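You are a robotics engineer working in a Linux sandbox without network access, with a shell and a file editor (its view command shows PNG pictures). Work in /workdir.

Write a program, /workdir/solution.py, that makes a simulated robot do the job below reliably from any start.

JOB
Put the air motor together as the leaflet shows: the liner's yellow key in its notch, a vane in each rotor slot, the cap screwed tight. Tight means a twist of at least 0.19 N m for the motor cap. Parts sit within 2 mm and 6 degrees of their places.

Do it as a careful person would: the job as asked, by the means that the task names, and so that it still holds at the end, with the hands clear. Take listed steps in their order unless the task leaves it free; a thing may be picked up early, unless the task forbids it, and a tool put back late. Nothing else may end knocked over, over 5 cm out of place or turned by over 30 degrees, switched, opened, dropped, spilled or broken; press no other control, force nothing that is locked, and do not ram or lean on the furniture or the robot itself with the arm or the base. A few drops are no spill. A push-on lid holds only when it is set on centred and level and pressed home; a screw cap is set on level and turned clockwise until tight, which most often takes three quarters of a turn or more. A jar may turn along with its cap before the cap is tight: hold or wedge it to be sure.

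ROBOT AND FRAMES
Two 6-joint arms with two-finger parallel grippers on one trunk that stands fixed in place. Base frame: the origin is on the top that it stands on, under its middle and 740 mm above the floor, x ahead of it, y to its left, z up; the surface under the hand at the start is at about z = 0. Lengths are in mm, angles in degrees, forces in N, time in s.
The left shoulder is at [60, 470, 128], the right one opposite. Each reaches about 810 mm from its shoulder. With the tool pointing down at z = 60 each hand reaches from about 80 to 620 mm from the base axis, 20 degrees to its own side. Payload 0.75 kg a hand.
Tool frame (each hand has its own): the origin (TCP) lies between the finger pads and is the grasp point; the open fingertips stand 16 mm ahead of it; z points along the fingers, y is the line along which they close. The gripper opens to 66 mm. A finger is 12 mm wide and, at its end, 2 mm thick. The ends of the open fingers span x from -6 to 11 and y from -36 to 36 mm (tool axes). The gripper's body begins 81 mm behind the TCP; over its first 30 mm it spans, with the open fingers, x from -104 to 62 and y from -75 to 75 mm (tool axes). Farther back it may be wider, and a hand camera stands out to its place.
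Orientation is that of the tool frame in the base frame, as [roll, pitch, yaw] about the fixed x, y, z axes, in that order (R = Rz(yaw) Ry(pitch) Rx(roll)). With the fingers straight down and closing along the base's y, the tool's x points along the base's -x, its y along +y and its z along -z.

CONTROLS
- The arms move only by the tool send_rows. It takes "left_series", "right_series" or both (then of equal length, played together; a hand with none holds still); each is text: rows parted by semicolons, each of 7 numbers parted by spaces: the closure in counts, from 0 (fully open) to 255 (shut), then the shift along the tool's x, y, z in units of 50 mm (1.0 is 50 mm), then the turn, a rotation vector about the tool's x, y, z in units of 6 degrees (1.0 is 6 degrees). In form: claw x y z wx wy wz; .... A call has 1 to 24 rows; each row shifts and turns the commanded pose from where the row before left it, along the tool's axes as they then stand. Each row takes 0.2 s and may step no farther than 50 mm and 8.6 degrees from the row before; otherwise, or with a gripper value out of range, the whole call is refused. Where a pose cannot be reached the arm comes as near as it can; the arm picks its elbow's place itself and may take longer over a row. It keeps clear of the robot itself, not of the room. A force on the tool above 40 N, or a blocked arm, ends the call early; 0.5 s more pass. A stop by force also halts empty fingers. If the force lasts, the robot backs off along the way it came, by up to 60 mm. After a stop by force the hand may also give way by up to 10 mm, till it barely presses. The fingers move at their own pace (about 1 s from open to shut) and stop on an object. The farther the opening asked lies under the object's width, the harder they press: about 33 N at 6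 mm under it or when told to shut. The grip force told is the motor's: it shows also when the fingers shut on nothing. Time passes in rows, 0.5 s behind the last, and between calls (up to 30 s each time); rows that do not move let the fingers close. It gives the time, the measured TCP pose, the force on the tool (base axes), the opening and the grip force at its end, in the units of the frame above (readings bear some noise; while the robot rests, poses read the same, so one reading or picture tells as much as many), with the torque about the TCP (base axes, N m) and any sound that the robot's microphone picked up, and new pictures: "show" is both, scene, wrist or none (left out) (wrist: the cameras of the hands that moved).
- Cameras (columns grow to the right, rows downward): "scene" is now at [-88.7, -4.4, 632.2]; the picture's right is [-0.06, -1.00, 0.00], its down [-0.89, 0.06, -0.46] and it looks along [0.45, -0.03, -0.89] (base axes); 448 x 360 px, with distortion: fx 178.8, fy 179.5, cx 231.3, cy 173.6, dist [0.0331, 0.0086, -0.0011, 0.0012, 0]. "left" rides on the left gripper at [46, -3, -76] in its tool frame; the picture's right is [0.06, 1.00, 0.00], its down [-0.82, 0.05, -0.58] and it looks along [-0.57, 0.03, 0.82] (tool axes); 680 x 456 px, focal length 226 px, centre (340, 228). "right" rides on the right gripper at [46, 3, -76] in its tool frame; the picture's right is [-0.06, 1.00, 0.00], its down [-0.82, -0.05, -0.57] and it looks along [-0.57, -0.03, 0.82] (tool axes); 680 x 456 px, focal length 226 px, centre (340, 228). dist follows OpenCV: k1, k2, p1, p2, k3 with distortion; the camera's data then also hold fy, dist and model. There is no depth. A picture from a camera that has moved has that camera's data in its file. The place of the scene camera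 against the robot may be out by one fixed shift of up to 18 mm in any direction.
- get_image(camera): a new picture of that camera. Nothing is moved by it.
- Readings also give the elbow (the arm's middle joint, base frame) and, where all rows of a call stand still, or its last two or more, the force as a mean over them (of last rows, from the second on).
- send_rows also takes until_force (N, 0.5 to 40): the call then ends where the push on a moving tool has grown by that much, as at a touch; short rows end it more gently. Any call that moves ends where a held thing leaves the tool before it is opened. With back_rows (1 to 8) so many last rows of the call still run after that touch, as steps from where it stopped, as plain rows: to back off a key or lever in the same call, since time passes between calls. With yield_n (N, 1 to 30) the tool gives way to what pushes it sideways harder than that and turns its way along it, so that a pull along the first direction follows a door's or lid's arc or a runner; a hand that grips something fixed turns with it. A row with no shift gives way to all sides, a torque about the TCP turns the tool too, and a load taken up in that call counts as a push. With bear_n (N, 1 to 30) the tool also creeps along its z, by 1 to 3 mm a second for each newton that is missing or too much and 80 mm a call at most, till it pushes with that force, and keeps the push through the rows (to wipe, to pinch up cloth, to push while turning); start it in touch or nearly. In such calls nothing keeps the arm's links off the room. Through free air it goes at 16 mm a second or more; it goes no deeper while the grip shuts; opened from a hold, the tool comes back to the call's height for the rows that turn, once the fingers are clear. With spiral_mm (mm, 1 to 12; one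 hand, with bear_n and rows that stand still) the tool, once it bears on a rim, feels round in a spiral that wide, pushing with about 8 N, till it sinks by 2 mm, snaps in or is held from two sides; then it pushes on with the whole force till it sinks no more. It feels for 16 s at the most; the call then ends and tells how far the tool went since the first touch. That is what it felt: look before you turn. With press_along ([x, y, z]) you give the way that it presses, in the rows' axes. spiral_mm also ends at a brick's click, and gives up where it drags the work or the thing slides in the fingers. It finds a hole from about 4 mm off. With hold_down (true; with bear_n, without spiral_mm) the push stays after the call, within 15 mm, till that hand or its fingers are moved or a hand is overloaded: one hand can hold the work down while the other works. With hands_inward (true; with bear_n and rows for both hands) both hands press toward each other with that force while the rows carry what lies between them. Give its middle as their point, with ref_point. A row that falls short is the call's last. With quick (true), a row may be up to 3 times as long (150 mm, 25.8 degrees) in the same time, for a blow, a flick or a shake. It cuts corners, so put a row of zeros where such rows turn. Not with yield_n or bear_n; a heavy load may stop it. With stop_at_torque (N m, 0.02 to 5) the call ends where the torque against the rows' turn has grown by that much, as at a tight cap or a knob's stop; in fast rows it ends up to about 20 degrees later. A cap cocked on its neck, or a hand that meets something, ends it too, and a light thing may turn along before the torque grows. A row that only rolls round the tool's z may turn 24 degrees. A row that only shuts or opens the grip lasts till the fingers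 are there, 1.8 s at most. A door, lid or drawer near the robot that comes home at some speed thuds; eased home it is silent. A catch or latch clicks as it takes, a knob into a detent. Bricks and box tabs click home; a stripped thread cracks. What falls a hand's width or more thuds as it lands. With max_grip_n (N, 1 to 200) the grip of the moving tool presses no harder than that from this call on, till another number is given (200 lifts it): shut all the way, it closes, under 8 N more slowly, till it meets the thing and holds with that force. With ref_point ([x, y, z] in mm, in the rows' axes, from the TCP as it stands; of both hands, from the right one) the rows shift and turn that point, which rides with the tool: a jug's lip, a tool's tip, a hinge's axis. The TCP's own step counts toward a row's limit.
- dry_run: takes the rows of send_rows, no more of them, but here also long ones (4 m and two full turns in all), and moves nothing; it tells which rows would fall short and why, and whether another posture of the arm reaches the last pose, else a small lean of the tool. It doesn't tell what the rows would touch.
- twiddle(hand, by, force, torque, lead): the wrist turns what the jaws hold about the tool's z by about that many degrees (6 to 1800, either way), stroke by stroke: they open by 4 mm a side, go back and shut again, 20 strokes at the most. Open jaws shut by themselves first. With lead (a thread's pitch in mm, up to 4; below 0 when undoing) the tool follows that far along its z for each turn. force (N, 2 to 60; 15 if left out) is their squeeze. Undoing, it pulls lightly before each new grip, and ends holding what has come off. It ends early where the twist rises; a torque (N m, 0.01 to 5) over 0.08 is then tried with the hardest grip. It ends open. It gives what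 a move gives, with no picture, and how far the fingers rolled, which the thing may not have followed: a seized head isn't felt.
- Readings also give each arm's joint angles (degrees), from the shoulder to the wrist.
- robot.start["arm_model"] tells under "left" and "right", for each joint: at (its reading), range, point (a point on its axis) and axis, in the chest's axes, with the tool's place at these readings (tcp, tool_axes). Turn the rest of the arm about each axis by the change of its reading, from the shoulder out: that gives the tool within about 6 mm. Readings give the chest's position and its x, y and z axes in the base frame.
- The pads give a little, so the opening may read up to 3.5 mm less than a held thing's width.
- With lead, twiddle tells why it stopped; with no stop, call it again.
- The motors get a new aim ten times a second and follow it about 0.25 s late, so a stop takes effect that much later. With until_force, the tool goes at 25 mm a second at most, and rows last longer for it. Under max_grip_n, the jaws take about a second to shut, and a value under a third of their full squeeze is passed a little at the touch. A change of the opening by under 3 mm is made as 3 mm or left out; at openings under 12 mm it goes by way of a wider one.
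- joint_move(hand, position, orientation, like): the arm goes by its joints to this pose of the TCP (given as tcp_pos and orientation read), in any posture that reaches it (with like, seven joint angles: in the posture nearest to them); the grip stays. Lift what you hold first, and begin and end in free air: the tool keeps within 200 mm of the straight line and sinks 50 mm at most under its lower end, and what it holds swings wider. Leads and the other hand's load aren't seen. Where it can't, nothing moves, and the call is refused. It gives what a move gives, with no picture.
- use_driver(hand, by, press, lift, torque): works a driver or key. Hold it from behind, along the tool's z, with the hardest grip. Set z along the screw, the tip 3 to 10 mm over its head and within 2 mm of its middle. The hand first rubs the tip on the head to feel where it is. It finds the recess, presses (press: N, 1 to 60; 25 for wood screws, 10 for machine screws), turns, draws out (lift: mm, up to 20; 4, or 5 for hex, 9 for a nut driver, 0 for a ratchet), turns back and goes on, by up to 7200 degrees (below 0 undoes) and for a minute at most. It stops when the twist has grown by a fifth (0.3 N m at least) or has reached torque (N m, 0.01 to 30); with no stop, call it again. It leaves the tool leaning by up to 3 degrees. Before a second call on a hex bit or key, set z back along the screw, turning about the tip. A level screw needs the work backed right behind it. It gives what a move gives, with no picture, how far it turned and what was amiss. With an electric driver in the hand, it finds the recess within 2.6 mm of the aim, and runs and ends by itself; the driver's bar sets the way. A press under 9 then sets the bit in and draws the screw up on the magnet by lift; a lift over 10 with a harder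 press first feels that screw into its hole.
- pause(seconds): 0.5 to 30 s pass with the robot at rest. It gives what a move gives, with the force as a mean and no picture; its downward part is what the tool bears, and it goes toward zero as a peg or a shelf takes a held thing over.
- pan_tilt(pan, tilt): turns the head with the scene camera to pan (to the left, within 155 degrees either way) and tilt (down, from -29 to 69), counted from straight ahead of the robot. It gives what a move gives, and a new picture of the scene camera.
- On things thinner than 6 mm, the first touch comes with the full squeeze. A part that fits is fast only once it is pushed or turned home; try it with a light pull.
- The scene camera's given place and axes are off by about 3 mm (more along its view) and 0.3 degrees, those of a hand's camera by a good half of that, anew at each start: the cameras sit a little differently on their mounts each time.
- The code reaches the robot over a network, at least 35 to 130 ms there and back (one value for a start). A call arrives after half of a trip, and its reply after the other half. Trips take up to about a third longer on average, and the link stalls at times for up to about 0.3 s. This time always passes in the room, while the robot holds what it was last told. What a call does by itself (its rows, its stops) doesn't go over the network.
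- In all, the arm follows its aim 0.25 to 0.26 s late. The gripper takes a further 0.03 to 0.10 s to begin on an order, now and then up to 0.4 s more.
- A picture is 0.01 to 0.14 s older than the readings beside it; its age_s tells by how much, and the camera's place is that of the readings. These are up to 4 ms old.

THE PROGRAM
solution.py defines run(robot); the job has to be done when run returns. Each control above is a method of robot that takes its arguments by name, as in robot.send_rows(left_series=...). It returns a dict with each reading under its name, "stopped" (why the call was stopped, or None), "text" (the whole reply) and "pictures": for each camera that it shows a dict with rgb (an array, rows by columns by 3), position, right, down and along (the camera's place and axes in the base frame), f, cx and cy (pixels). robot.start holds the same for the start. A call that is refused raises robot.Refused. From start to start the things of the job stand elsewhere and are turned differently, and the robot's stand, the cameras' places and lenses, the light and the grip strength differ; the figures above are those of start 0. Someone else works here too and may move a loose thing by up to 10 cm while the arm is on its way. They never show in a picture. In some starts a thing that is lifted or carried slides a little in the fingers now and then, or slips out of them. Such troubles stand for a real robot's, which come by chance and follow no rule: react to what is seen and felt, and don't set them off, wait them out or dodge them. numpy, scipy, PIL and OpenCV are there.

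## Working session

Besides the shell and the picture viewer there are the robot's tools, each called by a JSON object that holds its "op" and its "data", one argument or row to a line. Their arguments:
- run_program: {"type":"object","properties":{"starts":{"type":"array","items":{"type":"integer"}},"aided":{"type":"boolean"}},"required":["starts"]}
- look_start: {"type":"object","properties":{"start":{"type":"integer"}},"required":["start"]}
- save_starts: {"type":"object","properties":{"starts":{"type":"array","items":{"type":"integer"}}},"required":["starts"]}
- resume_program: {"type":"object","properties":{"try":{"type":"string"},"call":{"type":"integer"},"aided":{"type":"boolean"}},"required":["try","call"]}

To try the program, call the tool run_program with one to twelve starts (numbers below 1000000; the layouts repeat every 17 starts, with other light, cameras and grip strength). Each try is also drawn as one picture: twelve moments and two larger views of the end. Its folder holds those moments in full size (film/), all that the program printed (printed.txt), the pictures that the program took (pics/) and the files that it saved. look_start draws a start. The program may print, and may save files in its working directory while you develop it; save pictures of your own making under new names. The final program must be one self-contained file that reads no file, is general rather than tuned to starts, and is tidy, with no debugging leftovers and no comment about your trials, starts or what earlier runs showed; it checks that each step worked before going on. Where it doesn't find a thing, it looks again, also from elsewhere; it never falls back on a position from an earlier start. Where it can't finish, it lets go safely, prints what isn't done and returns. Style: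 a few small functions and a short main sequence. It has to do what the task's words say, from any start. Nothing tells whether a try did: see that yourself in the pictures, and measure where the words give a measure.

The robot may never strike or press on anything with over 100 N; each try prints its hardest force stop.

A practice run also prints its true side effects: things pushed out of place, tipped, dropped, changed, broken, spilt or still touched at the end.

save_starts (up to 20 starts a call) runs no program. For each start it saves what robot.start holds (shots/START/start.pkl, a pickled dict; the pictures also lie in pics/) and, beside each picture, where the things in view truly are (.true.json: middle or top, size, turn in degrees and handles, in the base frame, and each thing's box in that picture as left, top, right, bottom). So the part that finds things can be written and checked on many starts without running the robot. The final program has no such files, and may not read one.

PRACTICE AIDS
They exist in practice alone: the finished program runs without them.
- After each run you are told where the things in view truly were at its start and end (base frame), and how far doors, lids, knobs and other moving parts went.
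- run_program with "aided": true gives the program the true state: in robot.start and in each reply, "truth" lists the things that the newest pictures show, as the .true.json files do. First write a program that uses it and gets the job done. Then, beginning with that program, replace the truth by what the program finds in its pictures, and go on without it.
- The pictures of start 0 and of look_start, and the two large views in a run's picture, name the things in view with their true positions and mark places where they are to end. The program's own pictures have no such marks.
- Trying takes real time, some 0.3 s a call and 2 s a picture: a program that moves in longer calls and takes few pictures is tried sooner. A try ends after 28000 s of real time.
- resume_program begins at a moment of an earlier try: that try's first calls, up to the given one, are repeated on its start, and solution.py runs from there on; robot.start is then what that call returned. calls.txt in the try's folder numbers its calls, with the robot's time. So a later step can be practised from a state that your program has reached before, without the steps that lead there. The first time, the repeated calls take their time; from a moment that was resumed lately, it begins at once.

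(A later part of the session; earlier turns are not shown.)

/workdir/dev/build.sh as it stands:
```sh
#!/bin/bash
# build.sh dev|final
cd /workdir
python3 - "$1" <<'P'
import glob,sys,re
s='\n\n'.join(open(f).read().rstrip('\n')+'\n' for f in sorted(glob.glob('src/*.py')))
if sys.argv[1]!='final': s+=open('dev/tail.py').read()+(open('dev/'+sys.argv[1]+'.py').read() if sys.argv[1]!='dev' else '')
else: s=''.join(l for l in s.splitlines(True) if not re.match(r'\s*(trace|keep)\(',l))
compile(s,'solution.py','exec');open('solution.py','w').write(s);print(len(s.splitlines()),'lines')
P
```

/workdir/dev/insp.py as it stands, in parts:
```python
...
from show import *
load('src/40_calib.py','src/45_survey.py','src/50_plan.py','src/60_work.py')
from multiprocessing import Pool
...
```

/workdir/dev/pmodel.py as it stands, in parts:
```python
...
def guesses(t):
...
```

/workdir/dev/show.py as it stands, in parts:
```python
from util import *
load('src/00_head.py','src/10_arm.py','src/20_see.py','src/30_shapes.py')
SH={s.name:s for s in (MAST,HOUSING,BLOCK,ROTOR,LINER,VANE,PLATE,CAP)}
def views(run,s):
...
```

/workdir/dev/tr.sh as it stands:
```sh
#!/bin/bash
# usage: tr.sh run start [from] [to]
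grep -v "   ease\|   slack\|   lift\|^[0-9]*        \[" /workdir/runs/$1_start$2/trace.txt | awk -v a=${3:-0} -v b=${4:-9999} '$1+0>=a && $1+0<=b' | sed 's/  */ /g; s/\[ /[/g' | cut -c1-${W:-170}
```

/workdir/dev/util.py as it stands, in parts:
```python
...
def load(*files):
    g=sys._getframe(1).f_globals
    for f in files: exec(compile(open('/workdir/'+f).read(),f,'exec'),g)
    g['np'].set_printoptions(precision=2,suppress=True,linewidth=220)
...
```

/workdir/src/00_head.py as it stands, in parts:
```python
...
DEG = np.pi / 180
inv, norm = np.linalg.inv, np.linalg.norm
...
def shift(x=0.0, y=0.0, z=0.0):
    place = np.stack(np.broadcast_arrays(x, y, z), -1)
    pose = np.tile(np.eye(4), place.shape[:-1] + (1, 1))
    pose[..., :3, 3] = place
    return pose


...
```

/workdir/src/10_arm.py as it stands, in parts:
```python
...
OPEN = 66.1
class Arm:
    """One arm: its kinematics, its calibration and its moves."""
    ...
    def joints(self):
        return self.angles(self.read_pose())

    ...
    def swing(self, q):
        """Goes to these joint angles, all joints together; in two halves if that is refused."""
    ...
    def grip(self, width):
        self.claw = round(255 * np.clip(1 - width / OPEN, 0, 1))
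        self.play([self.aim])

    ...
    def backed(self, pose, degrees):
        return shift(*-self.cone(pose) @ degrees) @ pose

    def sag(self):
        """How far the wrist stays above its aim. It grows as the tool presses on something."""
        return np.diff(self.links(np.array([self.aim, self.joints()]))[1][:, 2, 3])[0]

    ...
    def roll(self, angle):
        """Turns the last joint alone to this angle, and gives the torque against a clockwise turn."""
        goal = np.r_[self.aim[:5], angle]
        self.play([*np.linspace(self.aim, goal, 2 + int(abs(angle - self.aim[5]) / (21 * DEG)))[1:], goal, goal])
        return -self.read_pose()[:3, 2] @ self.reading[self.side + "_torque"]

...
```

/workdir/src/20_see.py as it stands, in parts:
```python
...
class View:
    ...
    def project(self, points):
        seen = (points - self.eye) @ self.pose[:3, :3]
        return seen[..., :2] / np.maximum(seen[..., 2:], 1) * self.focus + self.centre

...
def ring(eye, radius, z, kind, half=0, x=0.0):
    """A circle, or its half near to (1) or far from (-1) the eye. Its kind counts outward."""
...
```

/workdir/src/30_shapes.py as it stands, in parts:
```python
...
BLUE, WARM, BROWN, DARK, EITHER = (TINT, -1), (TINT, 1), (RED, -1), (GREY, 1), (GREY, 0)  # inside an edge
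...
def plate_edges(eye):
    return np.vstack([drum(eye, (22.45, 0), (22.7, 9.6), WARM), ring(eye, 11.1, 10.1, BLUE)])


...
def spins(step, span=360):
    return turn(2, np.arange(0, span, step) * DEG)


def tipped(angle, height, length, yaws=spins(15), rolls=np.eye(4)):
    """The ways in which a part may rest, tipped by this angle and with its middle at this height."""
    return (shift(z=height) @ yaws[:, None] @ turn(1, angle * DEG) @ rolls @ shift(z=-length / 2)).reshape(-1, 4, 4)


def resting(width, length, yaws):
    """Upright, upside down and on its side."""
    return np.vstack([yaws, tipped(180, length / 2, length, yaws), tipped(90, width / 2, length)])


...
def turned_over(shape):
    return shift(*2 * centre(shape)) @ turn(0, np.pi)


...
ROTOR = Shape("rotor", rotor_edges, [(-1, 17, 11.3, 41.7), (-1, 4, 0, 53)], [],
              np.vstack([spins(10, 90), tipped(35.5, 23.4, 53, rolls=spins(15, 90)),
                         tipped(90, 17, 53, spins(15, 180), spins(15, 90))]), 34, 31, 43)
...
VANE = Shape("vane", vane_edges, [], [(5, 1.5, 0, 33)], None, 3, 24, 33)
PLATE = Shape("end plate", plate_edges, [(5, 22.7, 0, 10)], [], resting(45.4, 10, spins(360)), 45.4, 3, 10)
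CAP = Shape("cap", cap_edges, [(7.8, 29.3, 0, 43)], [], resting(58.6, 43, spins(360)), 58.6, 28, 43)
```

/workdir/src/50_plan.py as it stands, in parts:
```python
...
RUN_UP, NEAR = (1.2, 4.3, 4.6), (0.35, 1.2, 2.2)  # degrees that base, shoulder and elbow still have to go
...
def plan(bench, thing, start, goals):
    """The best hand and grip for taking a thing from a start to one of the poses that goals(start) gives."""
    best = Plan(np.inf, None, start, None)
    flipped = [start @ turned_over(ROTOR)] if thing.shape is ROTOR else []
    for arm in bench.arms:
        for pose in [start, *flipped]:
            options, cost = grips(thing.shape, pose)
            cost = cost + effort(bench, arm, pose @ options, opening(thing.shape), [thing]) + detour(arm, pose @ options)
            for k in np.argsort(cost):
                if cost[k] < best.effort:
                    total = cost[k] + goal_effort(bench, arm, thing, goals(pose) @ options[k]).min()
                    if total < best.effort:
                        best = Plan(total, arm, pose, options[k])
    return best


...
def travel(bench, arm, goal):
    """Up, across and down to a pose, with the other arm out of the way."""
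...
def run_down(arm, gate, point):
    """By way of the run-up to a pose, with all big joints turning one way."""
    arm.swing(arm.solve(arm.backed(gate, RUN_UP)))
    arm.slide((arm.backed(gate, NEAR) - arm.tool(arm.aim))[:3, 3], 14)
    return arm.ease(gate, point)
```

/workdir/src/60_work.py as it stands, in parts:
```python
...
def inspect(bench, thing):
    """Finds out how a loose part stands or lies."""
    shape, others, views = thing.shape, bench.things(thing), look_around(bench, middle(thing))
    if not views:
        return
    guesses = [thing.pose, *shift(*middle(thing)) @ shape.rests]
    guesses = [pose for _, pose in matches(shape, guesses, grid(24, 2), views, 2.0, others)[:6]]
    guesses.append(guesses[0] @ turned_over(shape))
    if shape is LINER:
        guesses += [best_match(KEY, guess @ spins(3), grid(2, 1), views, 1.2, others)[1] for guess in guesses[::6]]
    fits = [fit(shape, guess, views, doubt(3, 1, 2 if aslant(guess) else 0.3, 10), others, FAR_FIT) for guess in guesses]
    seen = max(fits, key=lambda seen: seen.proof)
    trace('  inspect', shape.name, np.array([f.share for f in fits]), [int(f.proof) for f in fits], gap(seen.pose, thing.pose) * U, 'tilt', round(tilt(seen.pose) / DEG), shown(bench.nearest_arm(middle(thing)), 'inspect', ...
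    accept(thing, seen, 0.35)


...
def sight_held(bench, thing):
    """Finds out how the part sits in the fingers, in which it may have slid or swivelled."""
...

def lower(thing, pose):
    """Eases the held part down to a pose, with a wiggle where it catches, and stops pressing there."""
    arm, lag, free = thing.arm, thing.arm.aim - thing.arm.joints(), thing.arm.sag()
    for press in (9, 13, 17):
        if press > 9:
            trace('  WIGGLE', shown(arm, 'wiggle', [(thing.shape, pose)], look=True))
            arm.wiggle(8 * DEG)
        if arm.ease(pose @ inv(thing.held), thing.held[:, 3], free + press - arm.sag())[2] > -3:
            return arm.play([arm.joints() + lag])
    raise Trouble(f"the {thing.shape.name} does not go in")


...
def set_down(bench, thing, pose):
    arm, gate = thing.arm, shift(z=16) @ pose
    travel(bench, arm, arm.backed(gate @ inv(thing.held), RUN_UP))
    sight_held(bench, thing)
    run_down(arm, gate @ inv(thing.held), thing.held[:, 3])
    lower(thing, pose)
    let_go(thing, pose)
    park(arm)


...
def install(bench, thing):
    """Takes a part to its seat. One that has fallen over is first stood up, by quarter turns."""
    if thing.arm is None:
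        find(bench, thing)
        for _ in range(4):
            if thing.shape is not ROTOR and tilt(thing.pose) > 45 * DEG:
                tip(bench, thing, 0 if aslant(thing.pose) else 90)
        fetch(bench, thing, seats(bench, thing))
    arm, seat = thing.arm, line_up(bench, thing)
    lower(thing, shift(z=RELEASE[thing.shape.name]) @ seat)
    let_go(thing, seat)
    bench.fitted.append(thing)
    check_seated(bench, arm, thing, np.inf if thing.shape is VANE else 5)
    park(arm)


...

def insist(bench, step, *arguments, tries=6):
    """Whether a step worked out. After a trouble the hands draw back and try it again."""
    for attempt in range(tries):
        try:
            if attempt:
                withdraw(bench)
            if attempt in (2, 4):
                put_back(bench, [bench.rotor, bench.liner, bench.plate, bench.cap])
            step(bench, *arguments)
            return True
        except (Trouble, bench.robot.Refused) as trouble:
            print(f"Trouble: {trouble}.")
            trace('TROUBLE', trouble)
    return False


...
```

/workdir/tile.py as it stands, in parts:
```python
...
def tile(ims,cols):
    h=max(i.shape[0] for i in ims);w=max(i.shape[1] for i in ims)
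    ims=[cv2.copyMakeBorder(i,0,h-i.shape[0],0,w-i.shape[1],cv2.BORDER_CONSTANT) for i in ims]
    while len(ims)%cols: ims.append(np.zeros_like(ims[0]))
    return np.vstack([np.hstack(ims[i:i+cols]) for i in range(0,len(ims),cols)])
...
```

{"op": "run_program", "data": {
  "starts": [119,121,124,127,129,132],
  "aided": true
}}

```text
start 119: the program ran to its end; ended at 1697 s after 1531 calls; force stops 0; side effects: none; picture: runs/031_start119/film.png
truly, at the start (base frame, mm): slotted rotor middle [211.0, 37.0, 27.0], turned -149.0 degrees; rotor vane middle [266.0, 253.0, 21.0], turned -17.0 degrees; rotor vane middle [256.0, 219.0, 21.0], turned -17.0 degrees; rotor vane middle [246.0, 184.0, 21.0], turned -17.0 degrees; rotor vane middle [235.0, 150.0, 21.0], turned -17.0 degrees; cylinder liner middle [414.0, -102.0, 17.0], turned 23.0 degrees; brass end plate middle [405.0, -232.0, 5.0], turned 168.0 degrees; motor cap middle [252.0, -175.0, 22.0], turned 152.0 degrees; vane block middle [261.0, 234.0, 8.0], turned -107.0 degrees; leaflet middle [602.0, -15.0, 133.0], turned -88.0 degrees
truly, at the end (base frame, mm): slotted rotor middle [345.0, -50.0, 79.0], turned 169.0 degrees; rotor vane middle [347.0, -38.0, 79.0], turned -98.0 degrees; rotor vane middle [342.0, -61.0, 79.0], turned -101.0 degrees; rotor vane middle [333.0, -47.0, 79.0], turned -11.0 degrees; rotor vane middle [358.0, -53.0, 79.0], turned -12.0 degrees; cylinder liner middle [343.0, -50.0, 79.0], turned -90.0 degrees; motor cap middle [345.0, -50.0, 89.0], turned 108.0 degrees; vane block middle [263.0, 237.0, 8.0], turned -107.0 degrees; notebook middle [675.0, 430.0, 7.0], turned -84.0 degrees
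Trouble: the right arm was stopped in row 7 (right hand): the held thing left the tool; the commanded pose is now the measured one.
Trouble: the fingers did not get round the cap.
The air motor is together and its cap is tight.

start 121: the program ran to its end; ended at 793 s after 627 calls; force stops 1, the hardest at 41 N; side effects: none; picture: runs/031_start121/film.png
truly, at the start (base frame, mm): slotted rotor middle [443.0, -28.0, 27.0], turned -49.0 degrees; rotor vane middle [391.0, 138.0, 21.0], turned 29.0 degrees; rotor vane middle [409.0, 107.0, 21.0], turned 29.0 degrees; rotor vane middle [426.0, 75.0, 21.0], turned 29.0 degrees; rotor vane middle [444.0, 44.0, 21.0], turned 29.0 degrees; cylinder liner middle [172.0, -275.0, 17.0], turned 147.0 degrees; brass end plate middle [372.0, -284.0, 5.0], turned -154.0 degrees; motor cap middle [271.0, -120.0, 22.0], turned -136.0 degrees; vane block middle [401.0, 121.0, 8.0], turned -61.0 degrees; leaflet middle [635.0, -113.0, 133.0], turned -89.0 degrees
truly, at the end (base frame, mm): slotted rotor middle [295.0, 0.0, 79.0], turned -25.0 degrees; rotor vane middle [391.0, 138.0, 21.0], turned 29.0 degrees; rotor vane middle [409.0, 107.0, 21.0], turned 29.0 degrees; rotor vane middle [426.0, 75.0, 21.0], turned 29.0 degrees; rotor vane middle [444.0, 44.0, 21.0], turned 29.0 degrees; cylinder liner middle [305.0, -281.0, 17.0], turned 46.0 degrees; brass end plate middle [354.0, -378.0, 23.0], turned 89.0 degrees; motor cap middle [122.0, 188.0, 30.0], turned 30.0 degrees; vane block middle [401.0, 121.0, 8.0], turned -61.0 degrees; notebook middle [625.0, 480.0, 7.0], turned -84.0 degrees; torch middle [665.0, -470.0, 22.0], turned -105.0 degrees
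Trouble: the right arm was stopped in row 1 (right hand): the force on the tool passed its limit at 41 N (the readings are from after the stop); the commanded pose is now the measured one.
Trouble: the liner can't be put down as it is held.
Trouble: the liner can't be made out in the fingers.
Trouble: the liner can't be put down as it is held.
Trouble: the liner can't be made out in the fingers.
Trouble: the liner can't be put down as it is held.
Not done: fit the liner, fit the vane, fit the vane, fit the vane, fit the vane, fit the end plate, fit the cap, screw the cap tight.

start 124: the program ran to its end; ended at 1484 s after 1251 calls; force stops 0; side effects: none; picture: runs/031_start124/film.png
truly, at the start (base frame, mm): slotted rotor middle [279.0, 244.0, 27.0], turned -103.0 degrees; rotor vane middle [211.0, 149.0, 21.0], turned 14.0 degrees; cylinder liner middle [196.0, -361.0, 17.0], turned -84.0 degrees; brass end plate middle [179.0, -71.0, 5.0], turned -18.0 degrees; motor cap middle [30.0, 103.0, 22.0], turned 80.0 degrees; torch middle [565.0, -420.0, 22.0], turned -105.0 degrees; vane block middle [189.0, 235.0, 8.0], turned -76.0 degrees; notebook middle [525.0, 530.0, 7.0], turned -84.0 degrees; masking tape middle [565.0, -820.0, 13.0], turned -90.0 degrees
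truly, at the end (base frame, mm): slotted rotor middle [195.0, 50.0, 79.0], turned -123.0 degrees; brass end plate middle [195.0, 51.0, 101.0], turned 68.0 degrees; motor cap middle [195.0, 50.0, 89.0], turned 161.0 degrees; vane block middle [190.0, 233.0, 8.0], turned -76.0 degrees; torch middle [565.0, -420.0, 22.0], turned -105.0 degrees; notebook middle [525.0, 530.0, 7.0], turned -84.0 degrees
The air motor is together and its cap is tight.

start 127: the program ran to its end; ended at 2029 s after 1651 calls; force stops 0; side effects: none; picture: runs/031_start127/film.png
truly, at the start (base frame, mm): slotted rotor middle [198.0, 199.0, 27.0], turned 5.0 degrees; cylinder liner middle [90.0, -160.0, 17.0], turned 170.0 degrees; brass end plate middle [200.0, -147.0, 5.0], turned 72.0 degrees; motor cap middle [260.0, -247.0, 22.0], turned -165.0 degrees; torch middle [515.0, -470.0, 22.0], turned -105.0 degrees; notebook middle [475.0, 480.0, 7.0], turned -84.0 degrees; vane block middle [100.0, 260.0, 8.0], turned -101.0 degrees
truly, at the end (base frame, mm): slotted rotor middle [145.0, 0.0, 79.0], turned -29.0 degrees; brass end plate middle [145.0, 1.0, 101.0], turned -111.0 degrees; motor cap middle [145.0, 0.0, 89.0], turned -84.0 degrees; notebook middle [475.0, 480.0, 7.0], turned -84.0 degrees; torch middle [515.0, -470.0, 22.0], turned -105.0 degrees; vane block middle [99.0, 256.0, 8.0], turned -101.0 degrees
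Trouble: the liner is not where it was.
Trouble: the end plate does not go in.
The air motor is together and its cap is tight.

start 129: the program ran to its end; ended at 1927 s after 1598 calls; force stops 0; side effects: none; picture: runs/031_start129/film.png
truly, at the start (base frame, mm): slotted rotor middle [334.0, 109.0, 27.0], turned -27.0 degrees; cylinder liner middle [138.0, 21.0, 17.0], turned 159.0 degrees; brass end plate middle [332.0, 8.0, 5.0], turned -1.0 degrees; motor cap middle [113.0, -235.0, 22.0], turned -28.0 degrees; torch middle [615.0, -470.0, 22.0], turned -105.0 degrees; notebook middle [575.0, 480.0, 7.0], turned -84.0 degrees; vane block middle [115.0, 258.0, 8.0], turned -99.0 degrees
truly, at the end (base frame, mm): slotted rotor middle [245.0, 0.0, 79.0], turned -29.0 degrees; brass end plate middle [245.0, 0.0, 101.0], turned 66.0 degrees; motor cap middle [245.0, 0.0, 89.0], turned 172.0 degrees; vane block middle [116.0, 252.0, 8.0], turned -98.0 degrees; notebook middle [575.0, 480.0, 7.0], turned -84.0 degrees; torch middle [615.0, -470.0, 22.0], turned -105.0 degrees
Trouble: the left arm was stopped (left hand): the held thing left the tool; the commanded pose is now the measured one.
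The air motor is together and its cap is tight.

start 132: the program ran to its end; ended at 1332 s after 1204 calls; force stops 0; side effects: none; picture: runs/031_start132/film.png
truly, at the start (base frame, mm): slotted rotor middle [181.0, 113.0, 27.0], turned 59.0 degrees; rotor vane middle [298.0, 246.0, 21.0], turned -12.0 degrees; rotor vane middle [291.0, 210.0, 21.0], turned -12.0 degrees; rotor vane middle [283.0, 175.0, 21.0], turned -12.0 degrees; rotor vane middle [276.0, 140.0, 21.0], turned -12.0 degrees; cylinder liner middle [422.0, 129.0, 17.0], turned 121.0 degrees; brass end plate middle [379.0, -162.0, 5.0], turned 82.0 degrees; motor cap middle [463.0, -31.0, 22.0], turned -107.0 degrees; vane block middle [294.0, 226.0, 8.0], turned -102.0 degrees; leaflet middle [631.0, 16.0, 133.0], turned -88.0 degrees
truly, at the end (base frame, mm): slotted rotor middle [345.0, 50.0, 79.0], turned 74.0 degrees; brass end plate middle [346.0, 50.0, 101.0], turned -161.0 degrees; motor cap middle [345.0, 50.0, 89.0], turned 9.0 degrees; vane block middle [298.0, 228.0, 8.0], turned -103.0 degrees
The air motor is together and its cap is tight.
```

```bash
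cd /workdir; python3 dev/sum.py 031 | grep -v " slip " | cut -c1-250; dev/tr.sh 031 121 455 600 | cut -c1-190 | grep -vE "around|still|in place"
```

```text
== 031_start119 1531 end 1540 robot 1374 | insp p0.92 p0.83 p0.98 p0.93 l0.84 l0.77 c0.92 c0.79 c0.74 r0.75 r0.78 l0.76 l0.90 p0.93 c0.78 c0.79 c0.87 c0.92 
  gates 2.4 0.8 | 0.6 | 1.4z2 0.6 | 1.5 1.4 1.4 | 1.1 | 0.4 | 0.7 | 1.9 1.4 2.5z3 | | 
  done r0.67/1.5 l0.7/1.0 v0.76/-0.5 v0.7/0.5 v0.7/-2.0 v0.74/-0.5 p0.96/-1.5 c0.81/1.0 c0.74/0.5
  low 463:sight cap 0.38, 1383:housing 0.37, 1393:housing 0.4, 1404:housing 0.37
   422 WIGGLE T[428, 393, 30] y-148 t91
   584 TROUBLE the right arm was stopped in row 7 (right hand): the held thing left the tool; the commanded pose is now the measured one
   1250 TROUBLE the fingers did not get round the cap
   1522 tight stroke 3 [0.04 0.11 0.16 0.25 0.31 0.32]
== 031_start121 627 end 641 robot 486 | insp p0.93 p0.85 l0.92 l0.15 c0.95 c0.90 r0.81 l0.77 l0.84 
  gates 0.7 | 
  done r0.71/0.0
   217 TROUBLE SAB the liner is not where it was
   564 TROUBLE the right arm was stopped in row 1 (right hand): the force on the tool passed its limit at 41 N (the readings are from after the stop); th
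   573 TROUBLE the liner can't be put down as it is held
   576 TROUBLE the liner can't be made out in the fingers
   587 TROUBLE the liner can't be put down as it is held
   590 TROUBLE the liner can't be made out in the fingers
   600 TROUBLE the liner can't be put down as it is held
== 031_start124 1251 end 1432 robot 1197 | insp p0.93 p0.83 p0.98 p0.92 l0.95 l0.72 l0.93 c0.93 c0.82 r0.78 l0.93 p0.92 c0.82 c0.91 
  gates 1.6 0.8 | 0.7 | 0.2 | 0.6 | 0.7 | 0.3 | 1.5 1.3 1.0 | 1.1 | | 
  done r0.77/-0.5 l0.69/0.5 v0.68/1.0 v0.63/-0.5 v0.82/3.5 v0.75/10.0 p0.94/-0.5 c0.64/-1.0 c0.75/-0.5
  low 297:sight liner 0.46, 314:held liner 0.47, 1039:sight cap 0.51
   1242 tight stroke 3 [-0.01 -0.01  0.17  0.28  0.36  0.33]
== 031_start127 1651 end 1896 robot 1654 | insp p0.89 p0.98 l0.86 l0.82 l0.74 l0.86 c0.93 c0.90 c0.79 r0.83 l0.85 l0.74 l0.88 l0.03 l0.83 l0.89 p0.98 c0.79 c0.79 c0.95 
  gates 1.0 | 0.9 | 0.4 | 0.7 | 0.5 | 1.0 | 0.8 | 0.9 | | 
  done r0.59/-1.0 l0.59/0.0 v0.77/0.0 v0.81/3.0 v0.57/0.0 v0.81/0.5 p0.95/-0.5 c0.82/-1.5 c0.76/-1.5
  low 1314:housing 0.4, 1519:housing 0.36
   192 WIGGLE T[292, 114, 24] y-1 t91
   829 TROUBLE the liner is not where it was
   1283 WIGGLE T[437, -291, 5] y113 t180
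   1288 WIGGLE T[437, -291, 5] y114 t179
   1291 TROUBLE the end plate does not go in
   1641 tight stroke 6 [0.   0.68 0.46]
== 031_start129 1598 end 1806 robot 1556 | insp p0.94 p0.93 p0.93 l0.91 l0.79 c0.93 c0.74 c0.90 c0.77 r0.85 l0.93 l0.92 p0.93 c0.80 c0.86 c0.86 c0.95 
  gates 0.7 | 0.9 | 0.5 | 0.4 | 0.9 | 0.3 | 1.1 | 1.0 | | 
  done r0.74/0.0 l0.67/0.0 v0.75/1.0 v0.61/0.5 v0.79/3.0 v0.71/-2.0 p0.96/-1.5 c0.84/0.0 c0.75/-1.5
  low 313:sight liner 0.54, 1475:housing 0.41
   337 TROUBLE SAB the left arm was stopped in row 7 (left hand): the held thing left the tool; the commanded pose is now the measured one
   743 TROUBLE the left arm was stopped (left hand): the held thing left the tool; the commanded pose is now the measured one
   1589 tight stroke 3 [0.04 0.11 0.19 0.23 0.36 0.35]
== 031_start132 1204 end 1180 robot 1052 | insp p0.92 l0.29 c0.95 c0.79 r0.85 l0.84 p0.88 p0.96 p0.89 c0.78 c0.90 
  gates 0.9 | 0.5 | 0.8 | 1.2 | 1.0 | 1.2 | 0.5 | 1.6 0.6 | | 
  done r0.63/0.5 l0.64/1.0 v0.74/3.0 v0.57/11.0 v0.75/1.5 v0.74/-1.0 p0.96/-1.0 c0.74/-2.0 c0.77/1.5
  low 980:sight cap 0.51
   96 TROUBLE SAB the right arm was stopped in row 3 (right hand): the held thing left the tool; the commanded pose is now the measured one
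   136 TROUBLE SAB the liner is not where it was
   1193 tight stroke 3 [0.08 0.08 0.06 0.28 0.35 0.39]
455 sight liner 0.75 [0.25 0.01 -0.04 0.21 -0.45 0.47] T[253, -319, 22] y121 t90
455 plan liner 12.19 right lean 0 q [36.89 -4.68 136.88 0.33 49.71 4.21]
463 sight liner 0.73 [0.03 0.02 0.04 -0.22 0.17 0.1 ] T[253, -319, 22] y121 t90
473 grip 45.4 29.2 [-0.62 0.67 -0.42 0.2 0.03 -0.07]
480 held liner 0.61 [-0.22 -0.06 0.25 0.02 -0.11 0.11] w 45.4 T[254, -318, 51] y121 t90
484 held liner 0.61 [-0.03 -0. 0. 0.02 -0.01 0.01] w 45.4 T[329, -284, 82] y91 t90
519 inspect liner [0.81 0.54 0.51 0.18 0.15 0.14 0.8 0.84 0.63] [274, 46, 16, -339, -343, -352, 258, 293, 138] [-1.82 -1.07 -0.55 3.06 -0.3 0.13] tilt 90 T[319, -282, 22]
519 plan liner 7.84 right lean 50 q [23.83 36.64 88.33 17.9 103.97 -162.87]
524 sight liner 0.92 [0.61 -0.25 0.4 0.04 -0.36 0.07] T[319, -282, 22] y91 t90
524 plan liner 7.49 right lean 49 q [23.84 36.43 88.37 17.75 103.8 -162.89]
532 sight liner 0.68 [-0.32 0.15 0.21 -0.03 1.29 0.05] T[319, -282, 22] y91 t90
542 grip 45.4 29.1 [-1.74 1.06 0.32 -0.13 -1.21 -0.15]
552 held liner 0.56 [0.09 -0.05 0.74 -0.01 0.55 0.47] w 45.4 T[323, -281, 54] y91 t89
556 held liner 0.76 [0.21 -0.01 -1.11 -0.1 -0.31 -0.08] w 45.4 T[366, -403, 86] y-120 t0
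564 TROUBLE the right arm was stopped in row 1 (right hand): the force on the tool passed its limit at 41 N (the readings are from after the stop); the commanded pose is 
573 TROUBLE the liner can't be put down as it is held
576 held liner 0.26 [3.43 -0.39 -15.46 -0.14 -24.9 -0.65] w 45.4 T[346, -290, 92] y87 t83
576 TROUBLE the liner can't be made out in the fingers
587 TROUBLE the liner can't be put down as it is held
590 held liner 0.27 [4.52 0.19 -16.91 -0.04 -24.68 -0.21] w 45.4 T[346, -289, 92] y87 t83
590 TROUBLE the liner can't be made out in the fingers
600 TROUBLE the liner can't be put down as it is held
```

```bash
cd /workdir; awk '$1>=552 && $1<=568' runs/031_start121/trace.txt | sed 's/  */ /g' | cut -c1-150; echo; awk '$1>=1270 && $1<=1330' runs/031_start127/trace.txt | sed 's/  */ /g' | cut -c1-150 | head -40; echo; awk '$1>=1225 && $1<=1252' runs/031_start119/trace.txt | sed 's/  */ /g' | cut -c1-150; grep -h stroke runs/031_start127/trace.txt | sed 's/  */ /g' | cut -c1-200; python3 dev/show.py 031 121 552 556 576
```

```text
552 held liner 0.56 [ 0.09 -0.05 0.74 -0.01 0.55 0.47] w 45.4 T[323, -281, 54] y91 t89
556 held liner 0.76 [ 0.21 -0.01 -1.11 -0.1 -0.31 -0.08] w 45.4 T[366, -403, 86] y-120 t0
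558 ease [ -7.4 3.01 -26.94] push 0.0 [8.1, 0.3, 18.9]
559 ease [ -6.2 1.31 -22.82] push 0.8 [7.8, 1.5, 19.1]
560 ease [ -4.88 -1.61 -19.12] push 1.6 [7.3, 2.2, 18.9]
561 ease [ -4.38 -1.72 -14.31] push 1.3 [7.4, 2.4, 21.5]
562 ease [ -2.99 -5.91 -12.7 ] push 4.4 [13.1, 6.4, 29.3]
563 ease [ -2.5 -8.25 -11.59] push 8.4 [15.4, 6.7, 34.5]
564 TROUBLE the right arm was stopped in row 1 (right hand): the force on the tool passed its limit at 41 N (the readings are from after the stop); th

1270 ease [ -6.41 -2.99 -12.73] push 0.0 [1.3, 1.4, 1.9]
1271 ease [-4.82 -2.48 -8.59] push 0.4 [1.2, 0.1, 2.0]
1272 ease [-2.41 -0.34 -3.93] push 0.2 [1.7, 1.0, 2.9]
1273 ease [-0.77 -0.34 -1. ] push -0.4 [1.8, 2.0, 1.4]
1273 ease [ -0.77 -0.34 -17. ] push 0.0 [1.8, 2.0, 1.4]
1274 ease [ -0.6 -0.33 -12.48] push -0.0 [0.9, 0.6, 2.1]
1275 ease [-0.75 -0.57 -8.08] push 0.1 [1.2, 0.5, 2.4]
1276 ease [-0.2 0.19 -3.96] push 0.5 [1.9, 1.9, 3.3]
1277 ease [-0.49 -0.28 -3.44] push 1.9 [-0.6, -0.5, 6.7]
1278 ease [-0.85 -0.66 -3.34] push 3.6 [-0.6, 0.6, 7.9]
1279 ease [-0.97 -0.62 -3.33] push 5.5 [-0.4, -0.8, 9.6]
1280 ease [-0.93 -0.61 -3.31] push 6.8 [1.2, 0.5, 12.0]
1281 ease [-0.97 -0.63 -3.3 ] push 8.4 [-2.0, 1.8, 14.1]
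1282 ease [-0.91 -0.56 -3.29] push 10.0 [-1.8, 0.8, 17.8]
1283 WIGGLE T[437, -291, 5] y113 t180
1284 ease [-1.17 -0.73 -3.27] push 0.0 [-2.2, -0.3, 16.9]
1285 ease [-1.17 -0.73 -3.37] push 2.2 [-3.3, -0.1, 19.3]
1286 ease [-1.21 -0.77 -3.27] push 3.8 [-4.5, 0.6, 22.4]
1287 ease [-1.15 -0.69 -3.25] push 5.3 [-4.8, -1.0, 25.0]
1288 WIGGLE T[437, -291, 5] y114 t179
1289 ease [-1.49 -0.89 -3.25] push 0.0 [-3.7, -0.5, 24.2]
1290 ease [-1.5 -0.81 -3.25] push 2.1 [-1.9, -0.4, 27.3]
1291 ease [-1.52 -0.78 -3.25] push 4.0 [-5.4, -1.5, 29.0]
1291 TROUBLE the end plate does not go in
1308 slack 17 [ 0.38 -0.05 4.72 2.25 -1.11 -2.3 ]
1309 lift [-0.24 -0.44 37.71 1.93 -1.11 -2.09]
1314 held end plate 0.93 [ 0.1 -0.04 0. 0.01 0.24 -0.09] w 45.1 T[155, 0, 156] y-111 t179
1314 housing 0.4 [ 0.39 -0.27 -0.23 -0. 0. -0.03]
1316 ease [ -5.94 -2.05 -13.82] push 0.0 [1.6, 1.1, 2.2]
1317 ease [-3.21 -1.17 -9.84] push 0.4 [1.2, 0.6, 2.5]
1318 ease [-2.16 -0.2 -5.66] push 0.9 [1.3, -0.7, 2.3]
1319 ease [ 0.32 -0.12 -2.02] push 1.1 [1.2, 0.2, 2.2]
1320 ease [ 0.56 -0.11 -1.27] push 1.4 [1.1, 0.7, 3.8]
1321 ease [0.6 0.02 0.29] push 0.8 [1.7, 0.7, 3.2]
1322 held end plate 0.94 [-0.01 0.01 -0.07 -0. -0.2 0.01] w 45.1 T[144, -1, 112] y-111 t179
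1322 gate [ 0.7 0.28 0.54 0.33 0.05 -0.03] q [ 68.15 7.66 116.02 63.33 33.05 -91.26]
1322 ease [ 0.7 0.28 -10.66] push 0.0 [1.3, 0.3, 3.6]
1323 ease [ 0.65 -1.17 -7.32] push 0.8 [2.5, 0.1, 3.2]
1324 ease [ 0.59 -1.86 -7.36] push 4.3 [2.0, -0.7, 8.3]
1325 ease [ 0.15 -2.28 -7.35] push 7.0 [2.5, -3.1, 9.9]

1225 ease [ -3.7 10.9 -60.32] push 0.0 [4.1, 1.1, 2.8]
1226 ease [ -3.59 11.01 -60.24] push -0.4 [2.1, 1.2, 2.2]
1227 ease [ -3.6 11.01 -60.04] push -0.6 [2.5, 0.8, 2.6]
1228 ease [ -3.6 11.01 -59.94] push -0.7 [-3.0, -0.3, 0.8]
1229 ease [ -3.51 11.02 -59.84] push -0.8 [-2.4, -1.8, 1.5]
1230 ease [ -3.38 11.12 -59.63] push -1.0 [-2.6, -0.9, 0.2]
1231 ease [ -3.41 11.13 -59.64] push -1.0 [-2.8, -1.4, 0.7]
1232 ease [ -3.41 11.03 -59.54] push -1.1 [-2.8, -1.3, 0.6]
1233 ease [ -3.41 11.03 -59.44] push -1.2 [-2.3, -2.0, 0.1]
1234 ease [ -3.39 11.03 -59.37] push -1.5 [-2.4, -1.1, 1.0]
1235 ease [ -3.4 11.03 -59.27] push -1.6 [-2.7, -0.3, 1.1]
1236 ease [ -3.3 11.04 -59.27] push -1.6 [-2.5, -1.1, 1.0]
1237 ease [ -3.27 11.02 -59.15] push -1.8 [-2.2, -0.8, 1.0]
1238 ease [ -3.36 11.12 -59.25] push -1.7 [-2.5, -1.7, 0.4]
1239 ease [ -3.36 11.12 -59.15] push -1.8 [-2.7, -1.3, 0.5]
1240 ease [ -3.36 11.12 -59.15] push -1.8 [-2.4, -1.4, 0.7]
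1241 ease [ -3.36 11.12 -59.05] push -1.9 [-1.9, -0.7, 0.9]
1242 ease [ -3.39 11.03 -58.96] push -2.0 [-2.9, -0.4, 0.3]
1243 ease [ -3.39 11.03 -58.96] push -2.0 [-2.3, -2.3, 0.5]
1244 ease [ -3.39 11.04 -58.86] push -2.1 [-1.9, -0.7, 0.5]
1245 ease [ -3.39 11.04 -58.76] push -2.2 [-2.3, -1.3, 0.5]
1246 ease [ -3.35 11.02 -58.75] push -2.2 [-2.0, -1.2, -0.1]
1247 ease [ -3.26 10.83 -58.44] push -2.5 [-2.6, -0.9, 0.2]
1248 ease [ -3.15 10.84 -58.47] push -2.7 [-2.5, -0.8, 1.2]
1250 sight cap 0.94 [-0.14 -0.14 -0.2 -0.01 0.01 0.2 ] T[498, -394, 29] y-31 t90
1250 TROUBLE the fingers did not get round the cap
1575 stroke 0 0.01 [0. 0.04 0.05 0.06 0.05 0.1 0.04 0.07 0.05 0.07] [147.76 2.53 113.27]
1588 stroke 1 0.01 [0. 0.08 0.03 0.06 0.05 0.1 0.05 0.05 0.04 0.04 0.04] [147.55 1.82 111.38]
1600 stroke 2 0.01 [0. 0.06 0.03 0.05 0.04 0.06 0.05 0.05 0.01 0.01] [147.85 2.22 109.98]
1612 stroke 3 0.03 [0. 0.07 0.03 0.07 0.05 0.02 0.06 0.08 0.03 0.02] [147.55 1.91 109.58]
1624 stroke 4 0.03 [0. 0.04 0.05 0.07 0.06 0.04 0.06 0.05 0.06 0.02] [147.65 2.21 108.99]
1636 stroke 5 0.03 [0. 0.01 0.06 0.04 0.04 0.07 0.02 0.06 0.1 0.35] [147.75 2.61 108.3 ]
```

View /workdir/view/a.png

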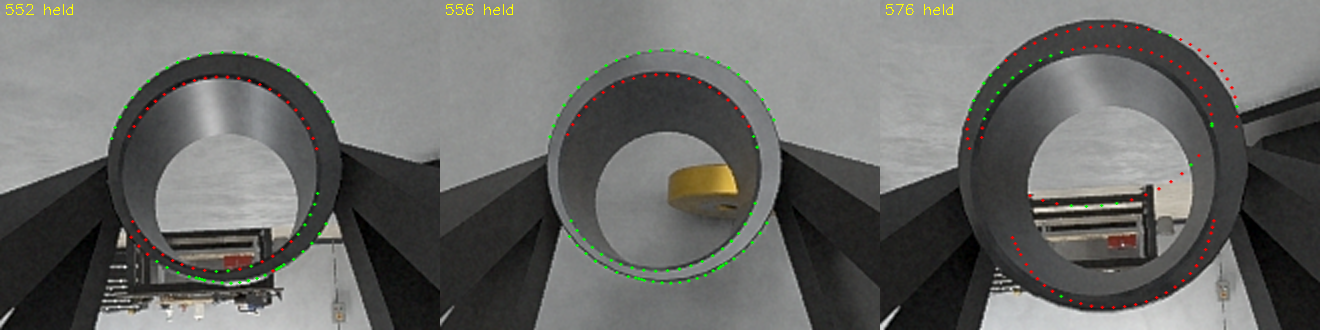

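```bash
cd /workdir; grep -h "inspect end plate" runs/031_start1{19,24,27,29,32}/trace.txt | sed 's/  */ /g' | sed 's/\[[-0-9. ]*\] \[/[/' | cut -c1-170; python3 - <<'E'
import json,glob
for f in glob.glob('/workdir/shots/0/pics/*scene*.true.json'):
    for t in json.load(open(f)) if isinstance(json.load(open(f)),list) else json.load(open(f)).get('things',[]):
        if 'plate' in str(t.get('name')): print(t)
E
```

```text
63 inspect end plate [272, 272, 157, -178, -175, -173, 157] [ 1.31 1.67 -2.03 -0.03 0.14 0.02] tilt 0 T[405, -232, 5] y168 t0
131 inspect end plate [164, 159, 165, 159, 164, 155, 159] [-0.62 -5.41 -2.34 0. 0.79 -0.01] tilt 91 T[379, -400, 23] y89 t90
202 inspect end plate [239, 257, 252, 239, 241, 254, 254] [-1.8 0.85 0.55 -0.14 -0.24 0.04] tilt 89 T[379, -394, 23] y59 t90
275 inspect end plate [279, 278, 154, -195, -177, -179, 158] [-0.97 0.82 -2.35 -0.07 0.14 0. ] tilt 0 T[379, -394, 5] y-113 t0
1084 inspect end plate [277, 158, 158, -194, -167, -173, 151] [ -1.04 1.76 -12.59 -0. -179.89 0.15] tilt 0 T[379, -394, 5] y-113 t0
63 inspect end plate [282, 282, 157, -185, -149, -164, 155] [-1.42 -0.81 -0.9 0.01 0.11 0.01] tilt 0 T[179, -71, 5] y-18 t0
131 inspect end plate [160, 116, 129, 127, 164, 93, 129] [ 2.95 11.18 -1.5 86.31 -150.82 -46.52] tilt 90 T[372, -342, 23] y120 t90
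198 inspect end plate [237, 225, 225, 224, 237, 237, 225] [ 8.2 0.62 0.53 -0.53 -0.03 -179.62] tilt 90 T[376, -347, 23] y90 t90
270 inspect end plate [275, 275, 144, -181, -173, -179, 148] [-0.99 0.79 -1.44 -0.08 0.06 0.01] tilt 0 T[377, -347, 5] y23 t0
938 inspect end plate [276, 276, 153, -170, -183, -176, 155] [ 0.02 1.74 -1.71 -0.07 0.09 -0. ] tilt 0 T[377, -347, 5] y23 t0
63 inspect end plate [257, 257, 139, -167, -178, -161, 140] [ 0.93 -2.69 0.31 0.02 0.03 -0.02] tilt 0 T[200, -147, 5] y72 t0
134 inspect end plate [239, 241, 268, 241, 268, 241, 276] [ -1.86 12.02 2.52 -39.98 23.34 172.77] tilt 90 T[341, -397, 23] y-32 t90
1235 inspect end plate [239, 278, 278, 239, 278, 239, 278] [ 1.18 -1.63 2.67 0.06 -0.03 -1.11] tilt 90 T[341, -397, 23] y-32 t90
63 inspect end plate [287, 287, 165, -189, -175, -190, 164] [-0.69 -1.16 -0.45 -0.03 0.03 -0.05] tilt 0 T[332, 8, 5] y-1 t0
131 inspect end plate [217, 190, 184, 217, 217, 198, 188] [ 5.65 7.47 0.32 71.72 -123.42 -109.53] tilt 90 T[315, -284, 23] y-60 t90
199 inspect end plate [282, 284, 161, -168, -171, -186, 157] [-0.94 0.21 -0.55 -0.02 0.04 -0.03] tilt 0 T[485, -346, 5] y-38 t0
1165 inspect end plate [283, 283, 163, -153, -169, -163, 158] [-0.76 0.35 -0.73 -0.01 0.06 -0.03] tilt 0 T[485, -346, 5] y-38 t0
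63 inspect end plate [276, 276, 157, -159, -191, -184, 157] [ 0.43 0.02 -0.49 -0.01 0.03 0. ] tilt 0 T[379, -162, 5] y82 t0
757 inspect end plate [190, 133, 133, 180, 184, -32, 133] [ 4.27 6.61 -0.07 -0.06 -0.1 -179.8 ] tilt 90 T[188, -175, 23] y-30 t90
824 inspect end plate [229, 224, 222, 231, 229, 226, 224] [-10.5 -5. 0.63 0.5 0.31 179.11] tilt 90 T[169, -140, 23] y-61 t90
898 inspect end plate [256, 248, 140, -141, -173, -135, 137] [ -1.44 -0.96 -0.71 0.03 -0.03 104.98] tilt 0 T[169, -142, 5] y-177 t0
{'name': 'brass end plate', 'centre': [405.0, -232.0, 5.0], 'size': [46.0, 46.0, 10.0], 'yaw': 168.0, 'tilt': 0, 'foot_top_z': [0.0, 10.0], 'box': [271, 131, 281, 140]}
```

```bash
cd /workdir; cat > dev/pl.py <<'E'
from show import *
ims=[]
for run,s in (('031','127'),('031','124')):
    H,V=views(run,s)
    for v in [v for v in V if v.name=='held' and v.items[0][0] is PLATE][-6::2]:
        c=v.project(v.items[0][1][None,:3,3])[0];x,y=int(np.clip(c[0]-90,0,500)),int(np.clip(c[1]-70,0,316))
        im=cv2.resize((255*(v.rgb[y:y+140,x:x+180,::-1]/255.)**.7).astype(np.uint8),None,fx=2.2,fy=2.2,interpolation=cv2.INTER_CUBIC)
        cv2.putText(im,f"{s} {v.n} t{[t['tilt'] for t in v.truth if 'plate' in t['name']]}",(4,14),0,.5,(0,0,255),1);ims.append(im)
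cv2.imwrite('view/a.png',tile(ims,3))
E
python3 dev/pl.py
```

```text
(no output)
```

View /workdir/view/a.png

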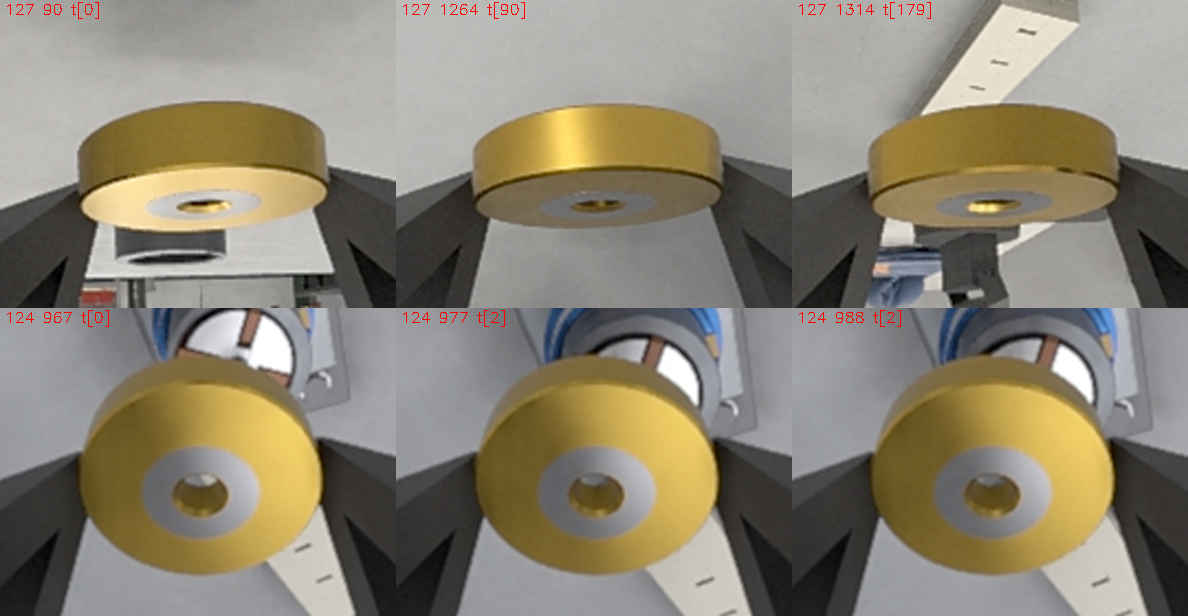

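```bash
cd /workdir; python3 - <<'E'
def sub(f,a,b):
    s=open(f).read(); assert s.count(a)==1,(f,a,s.count(a)); open(f,'w').write(s.replace(a,b))
sub('src/30_shapes.py',"WARM), ring(eye, 11.1, 10.1, BLUE)])","WARM), ring(eye, 11.1, 10.1, BLUE), ring(eye, 11.1, -0.1, BLUE)])")
sub('src/30_shapes.py',"[], resting(45.4, 10, spins(360)), 45.4","[], np.vstack([spins(360), tipped(90, 22.7, 10, spins(15, 180))]), 45.4")
sub('src/30_shapes.py','''resting(58.6, 43, spins(360)), 58.6, 28, 43)
''','''resting(58.6, 43, spins(360)), 58.6, 28, 43)
EITHER_WAY_UP = "rotor", "end plate"
''')
sub('src/50_plan.py',"[start @ turned_over(ROTOR)] if thing.shape is ROTOR else []","[start @ turned_over(thing.shape)] if thing.shape.name in EITHER_WAY_UP else []")
sub('src/60_work.py',"if thing.shape is not ROTOR and tilt","if thing.shape.name not in EITHER_WAY_UP and tilt")
sub('src/60_work.py',"    guesses.append(guesses[0] @ turned_over(shape))\n","    if shape.name not in EITHER_WAY_UP:\n        guesses.append(guesses[0] @ turned_over(shape))\n")
sub('src/60_work.py','''def lower(thing, pose):
    """Eases the held part down to a pose, with a wiggle where it catches, and stops pressing there."""''','''def lower(thing, pose, tolerance=3):
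    """Eases the held part down to a pose, with a wiggle where it catches, and stops pressing there."""''')
sub('src/60_work.py',"free + press - arm.sag())[2] > -3:","free + press - arm.sag())[2] > -tolerance:")
sub('src/60_work.py','''    arm, gate = thing.arm, shift(z=16) @ pose
    travel(bench, arm, arm.backed(gate @ inv(thing.held), RUN_UP))
    sight_held(bench, thing)
    run_down(arm, gate @ inv(thing.held), thing.held[:, 3])
    lower(thing, pose)
''','''    """Puts the held part on the table, by touch."""
    arm, gate = thing.arm, shift(z=16) @ pose @ inv(thing.held)
    travel(bench, arm, arm.backed(gate, RUN_UP))
    run_down(arm, gate, thing.held[:, 3])
    lower(thing, shift(z=-2) @ pose, np.inf)
''')
sub('src/60_work.py',"tries=6):","tries=8):")
sub('src/60_work.py',"if attempt in (2, 4):","if attempt in (2, 4, 6):")
E
cat > dev/tq.py <<'E'

def run(robot):
    for side in ('left', 'right'):
        if robot.start[side + '_grip_force'] > 10: break
    A = Arm.__new__(Arm); A.robot, A.side, A.reading, A.sign = robot, side, robot.start, 1 if side == 'left' else -1
    A.shoulder = np.array([60, 469.9 * A.sign, 128.]); A.bias = np.zeros(12); A.claw = 255
    A.aim = A.joints()
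    def yaw():
        t = [t for t in robot.get_image(camera=side)['truth'] if 'cap' in t['name']]
        return t[0]['yaw'], t[0]['centre'][2]
    print(A.aim / DEG, yaw())
    A.swing(A.aim); A.grip(OPEN); print('idle', A.roll(A.aim[5] - 40 * DEG), A.roll(A.aim[5] + 20 * DEG), yaw()); A.grip(0)
    for k in range(16):
        t = A.roll(A.aim[5] + 4 * DEG)
        print(round(A.aim[5] / DEG), round(A.joints()[5] / DEG, 1), round(t, 2), yaw(), re.findall('sound.*', A.reading['text']))
        if t > 1.3: break
    A.grip(OPEN); print(yaw())
import re
E
dev/build.sh tq
```

```text
1420 lines
```

{"op": "resume_program", "data": {
  "try": "026_start103",
  "call": 686,
  "aided": true
}}

```text
start 103: the program ran to its end; ended at 752 s after 41 calls; force stops 0; side effects: none; picture: runs/032_start103/film.png
truly, at the start (base frame, mm): slotted rotor middle [151.0, 203.0, 27.0], turned -105.0 degrees; rotor vane middle [255.0, 269.0, 21.0], turned 11.0 degrees; rotor vane middle [261.0, 234.0, 21.0], turned 11.0 degrees; rotor vane middle [268.0, 199.0, 21.0], turned 11.0 degrees; rotor vane middle [275.0, 163.0, 21.0], turned 11.0 degrees; cylinder liner middle [277.0, -75.0, 17.0], turned 13.0 degrees; brass end plate middle [327.0, -176.0, 5.0], turned 75.0 degrees; motor cap middle [426.0, -55.0, 22.0], turned 71.0 degrees; vane block middle [258.0, 250.0, 8.0], turned -79.0 degrees; leaflet middle [654.0, 153.0, 133.0], turned -90.0 degrees
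truly, at the end (base frame, mm): cylinder liner middle [343.0, 50.0, 79.0], turned -89.0 degrees; motor cap middle [345.0, 50.0, 89.0], turned 86.0 degrees; vane block middle [258.0, 253.0, 8.0], turned -79.0 degrees; leaflet middle [654.0, 153.0, 133.0], turned -90.0 degrees
[ 11.14 -20.68 103.75   1.32  96.35  12.09] (86.0, 89.0)
idle -0.008789745697941111 0.006851421776102665 (86.0, 89.0)
-4 -4.1 -0.0 (86.0, 89.0) []
0 -0.1 0.03 (86.0, 89.0) []
4 3.9 0.03 (86.0, 89.0) []
8 7.9 -0.01 (86.0, 89.0) []
12 11.9 0.03 (86.0, 89.0) []
16 15.7 0.03 (86.0, 89.0) []
20 19.7 0.04 (86.0, 89.0) []
24 23.7 0.03 (86.0, 89.0) []
28 27.7 -0.0 (86.0, 89.0) []
32 32.1 0.02 (86.0, 89.0) []
36 36.2 0.02 (86.0, 89.0) []
40 40.0 0.03 (86.0, 89.0) []
44 43.9 0.03 (86.0, 89.0) []
48 48.2 0.03 (86.0, 89.0) []
52 51.9 0.02 (86.0, 89.0) []
56 56.0 0.04 (86.0, 89.0) []
(86.0, 89.0)
```

```bash
cd /workdir; sed -i "s/if robot.start\[side + '_grip_force'\] > 10: break/if robot.start[side + '_tcp_pos'][2] < 200: break/" dev/tq.py; dev/build.sh tq
```

```text
1420 lines
```

{"op": "resume_program", "data": {
  "try": "026_start103",
  "call": 686,
  "aided": true
}}

```text
start 103: the program ran to its end; ended at 753 s after 41 calls; force stops 0; side effects: none; picture: runs/033_start103/film.png
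truly, at the start (base frame, mm): slotted rotor middle [151.0, 203.0, 27.0], turned -105.0 degrees; rotor vane middle [255.0, 269.0, 21.0], turned 11.0 degrees; rotor vane middle [261.0, 234.0, 21.0], turned 11.0 degrees; rotor vane middle [268.0, 199.0, 21.0], turned 11.0 degrees; rotor vane middle [275.0, 163.0, 21.0], turned 11.0 degrees; cylinder liner middle [277.0, -75.0, 17.0], turned 13.0 degrees; brass end plate middle [327.0, -176.0, 5.0], turned 75.0 degrees; motor cap middle [426.0, -55.0, 22.0], turned 71.0 degrees; vane block middle [258.0, 250.0, 8.0], turned -79.0 degrees; leaflet middle [654.0, 153.0, 133.0], turned -90.0 degrees
truly, at the end (base frame, mm): slotted rotor middle [345.0, 50.0, 79.0], turned -92.0 degrees; brass end plate middle [345.0, 51.0, 101.0], turned 91.0 degrees; motor cap middle [345.0, 50.0, 89.0], turned 86.0 degrees; vane block middle [258.0, 253.0, 8.0], turned -79.0 degrees; leaflet middle [654.0, 153.0, 133.0], turned -90.0 degrees
[-55.01  32.13  65.42  -3.26  82.33 109.79] (86.0, 89.0)
idle -0.015179777725406601 0.027336084623243287 (86.0, 89.0)
94 92.8 0.19 (86.0, 89.0) []
98 96.5 0.32 (86.0, 89.0) []
102 100.2 0.38 (86.0, 89.0) []
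106 104.3 0.33 (86.0, 89.0) []
110 108.0 0.4 (86.0, 89.0) []
114 112.0 0.46 (86.0, 89.0) []
118 115.8 0.46 (86.0, 89.0) []
122 119.7 0.56 (86.0, 89.0) []
126 123.6 0.55 (86.0, 89.0) []
130 127.1 0.68 (86.0, 89.0) []
134 130.3 0.89 (86.0, 89.0) []
138 133.5 1.07 (86.0, 89.0) []
142 139.9 0.52 (86.0, 89.0) []
146 143.8 0.47 (86.0, 89.0) []
150 146.7 0.74 (86.0, 89.0) []
154 149.2 1.08 (86.0, 89.0) []
(86.0, 89.0)
```

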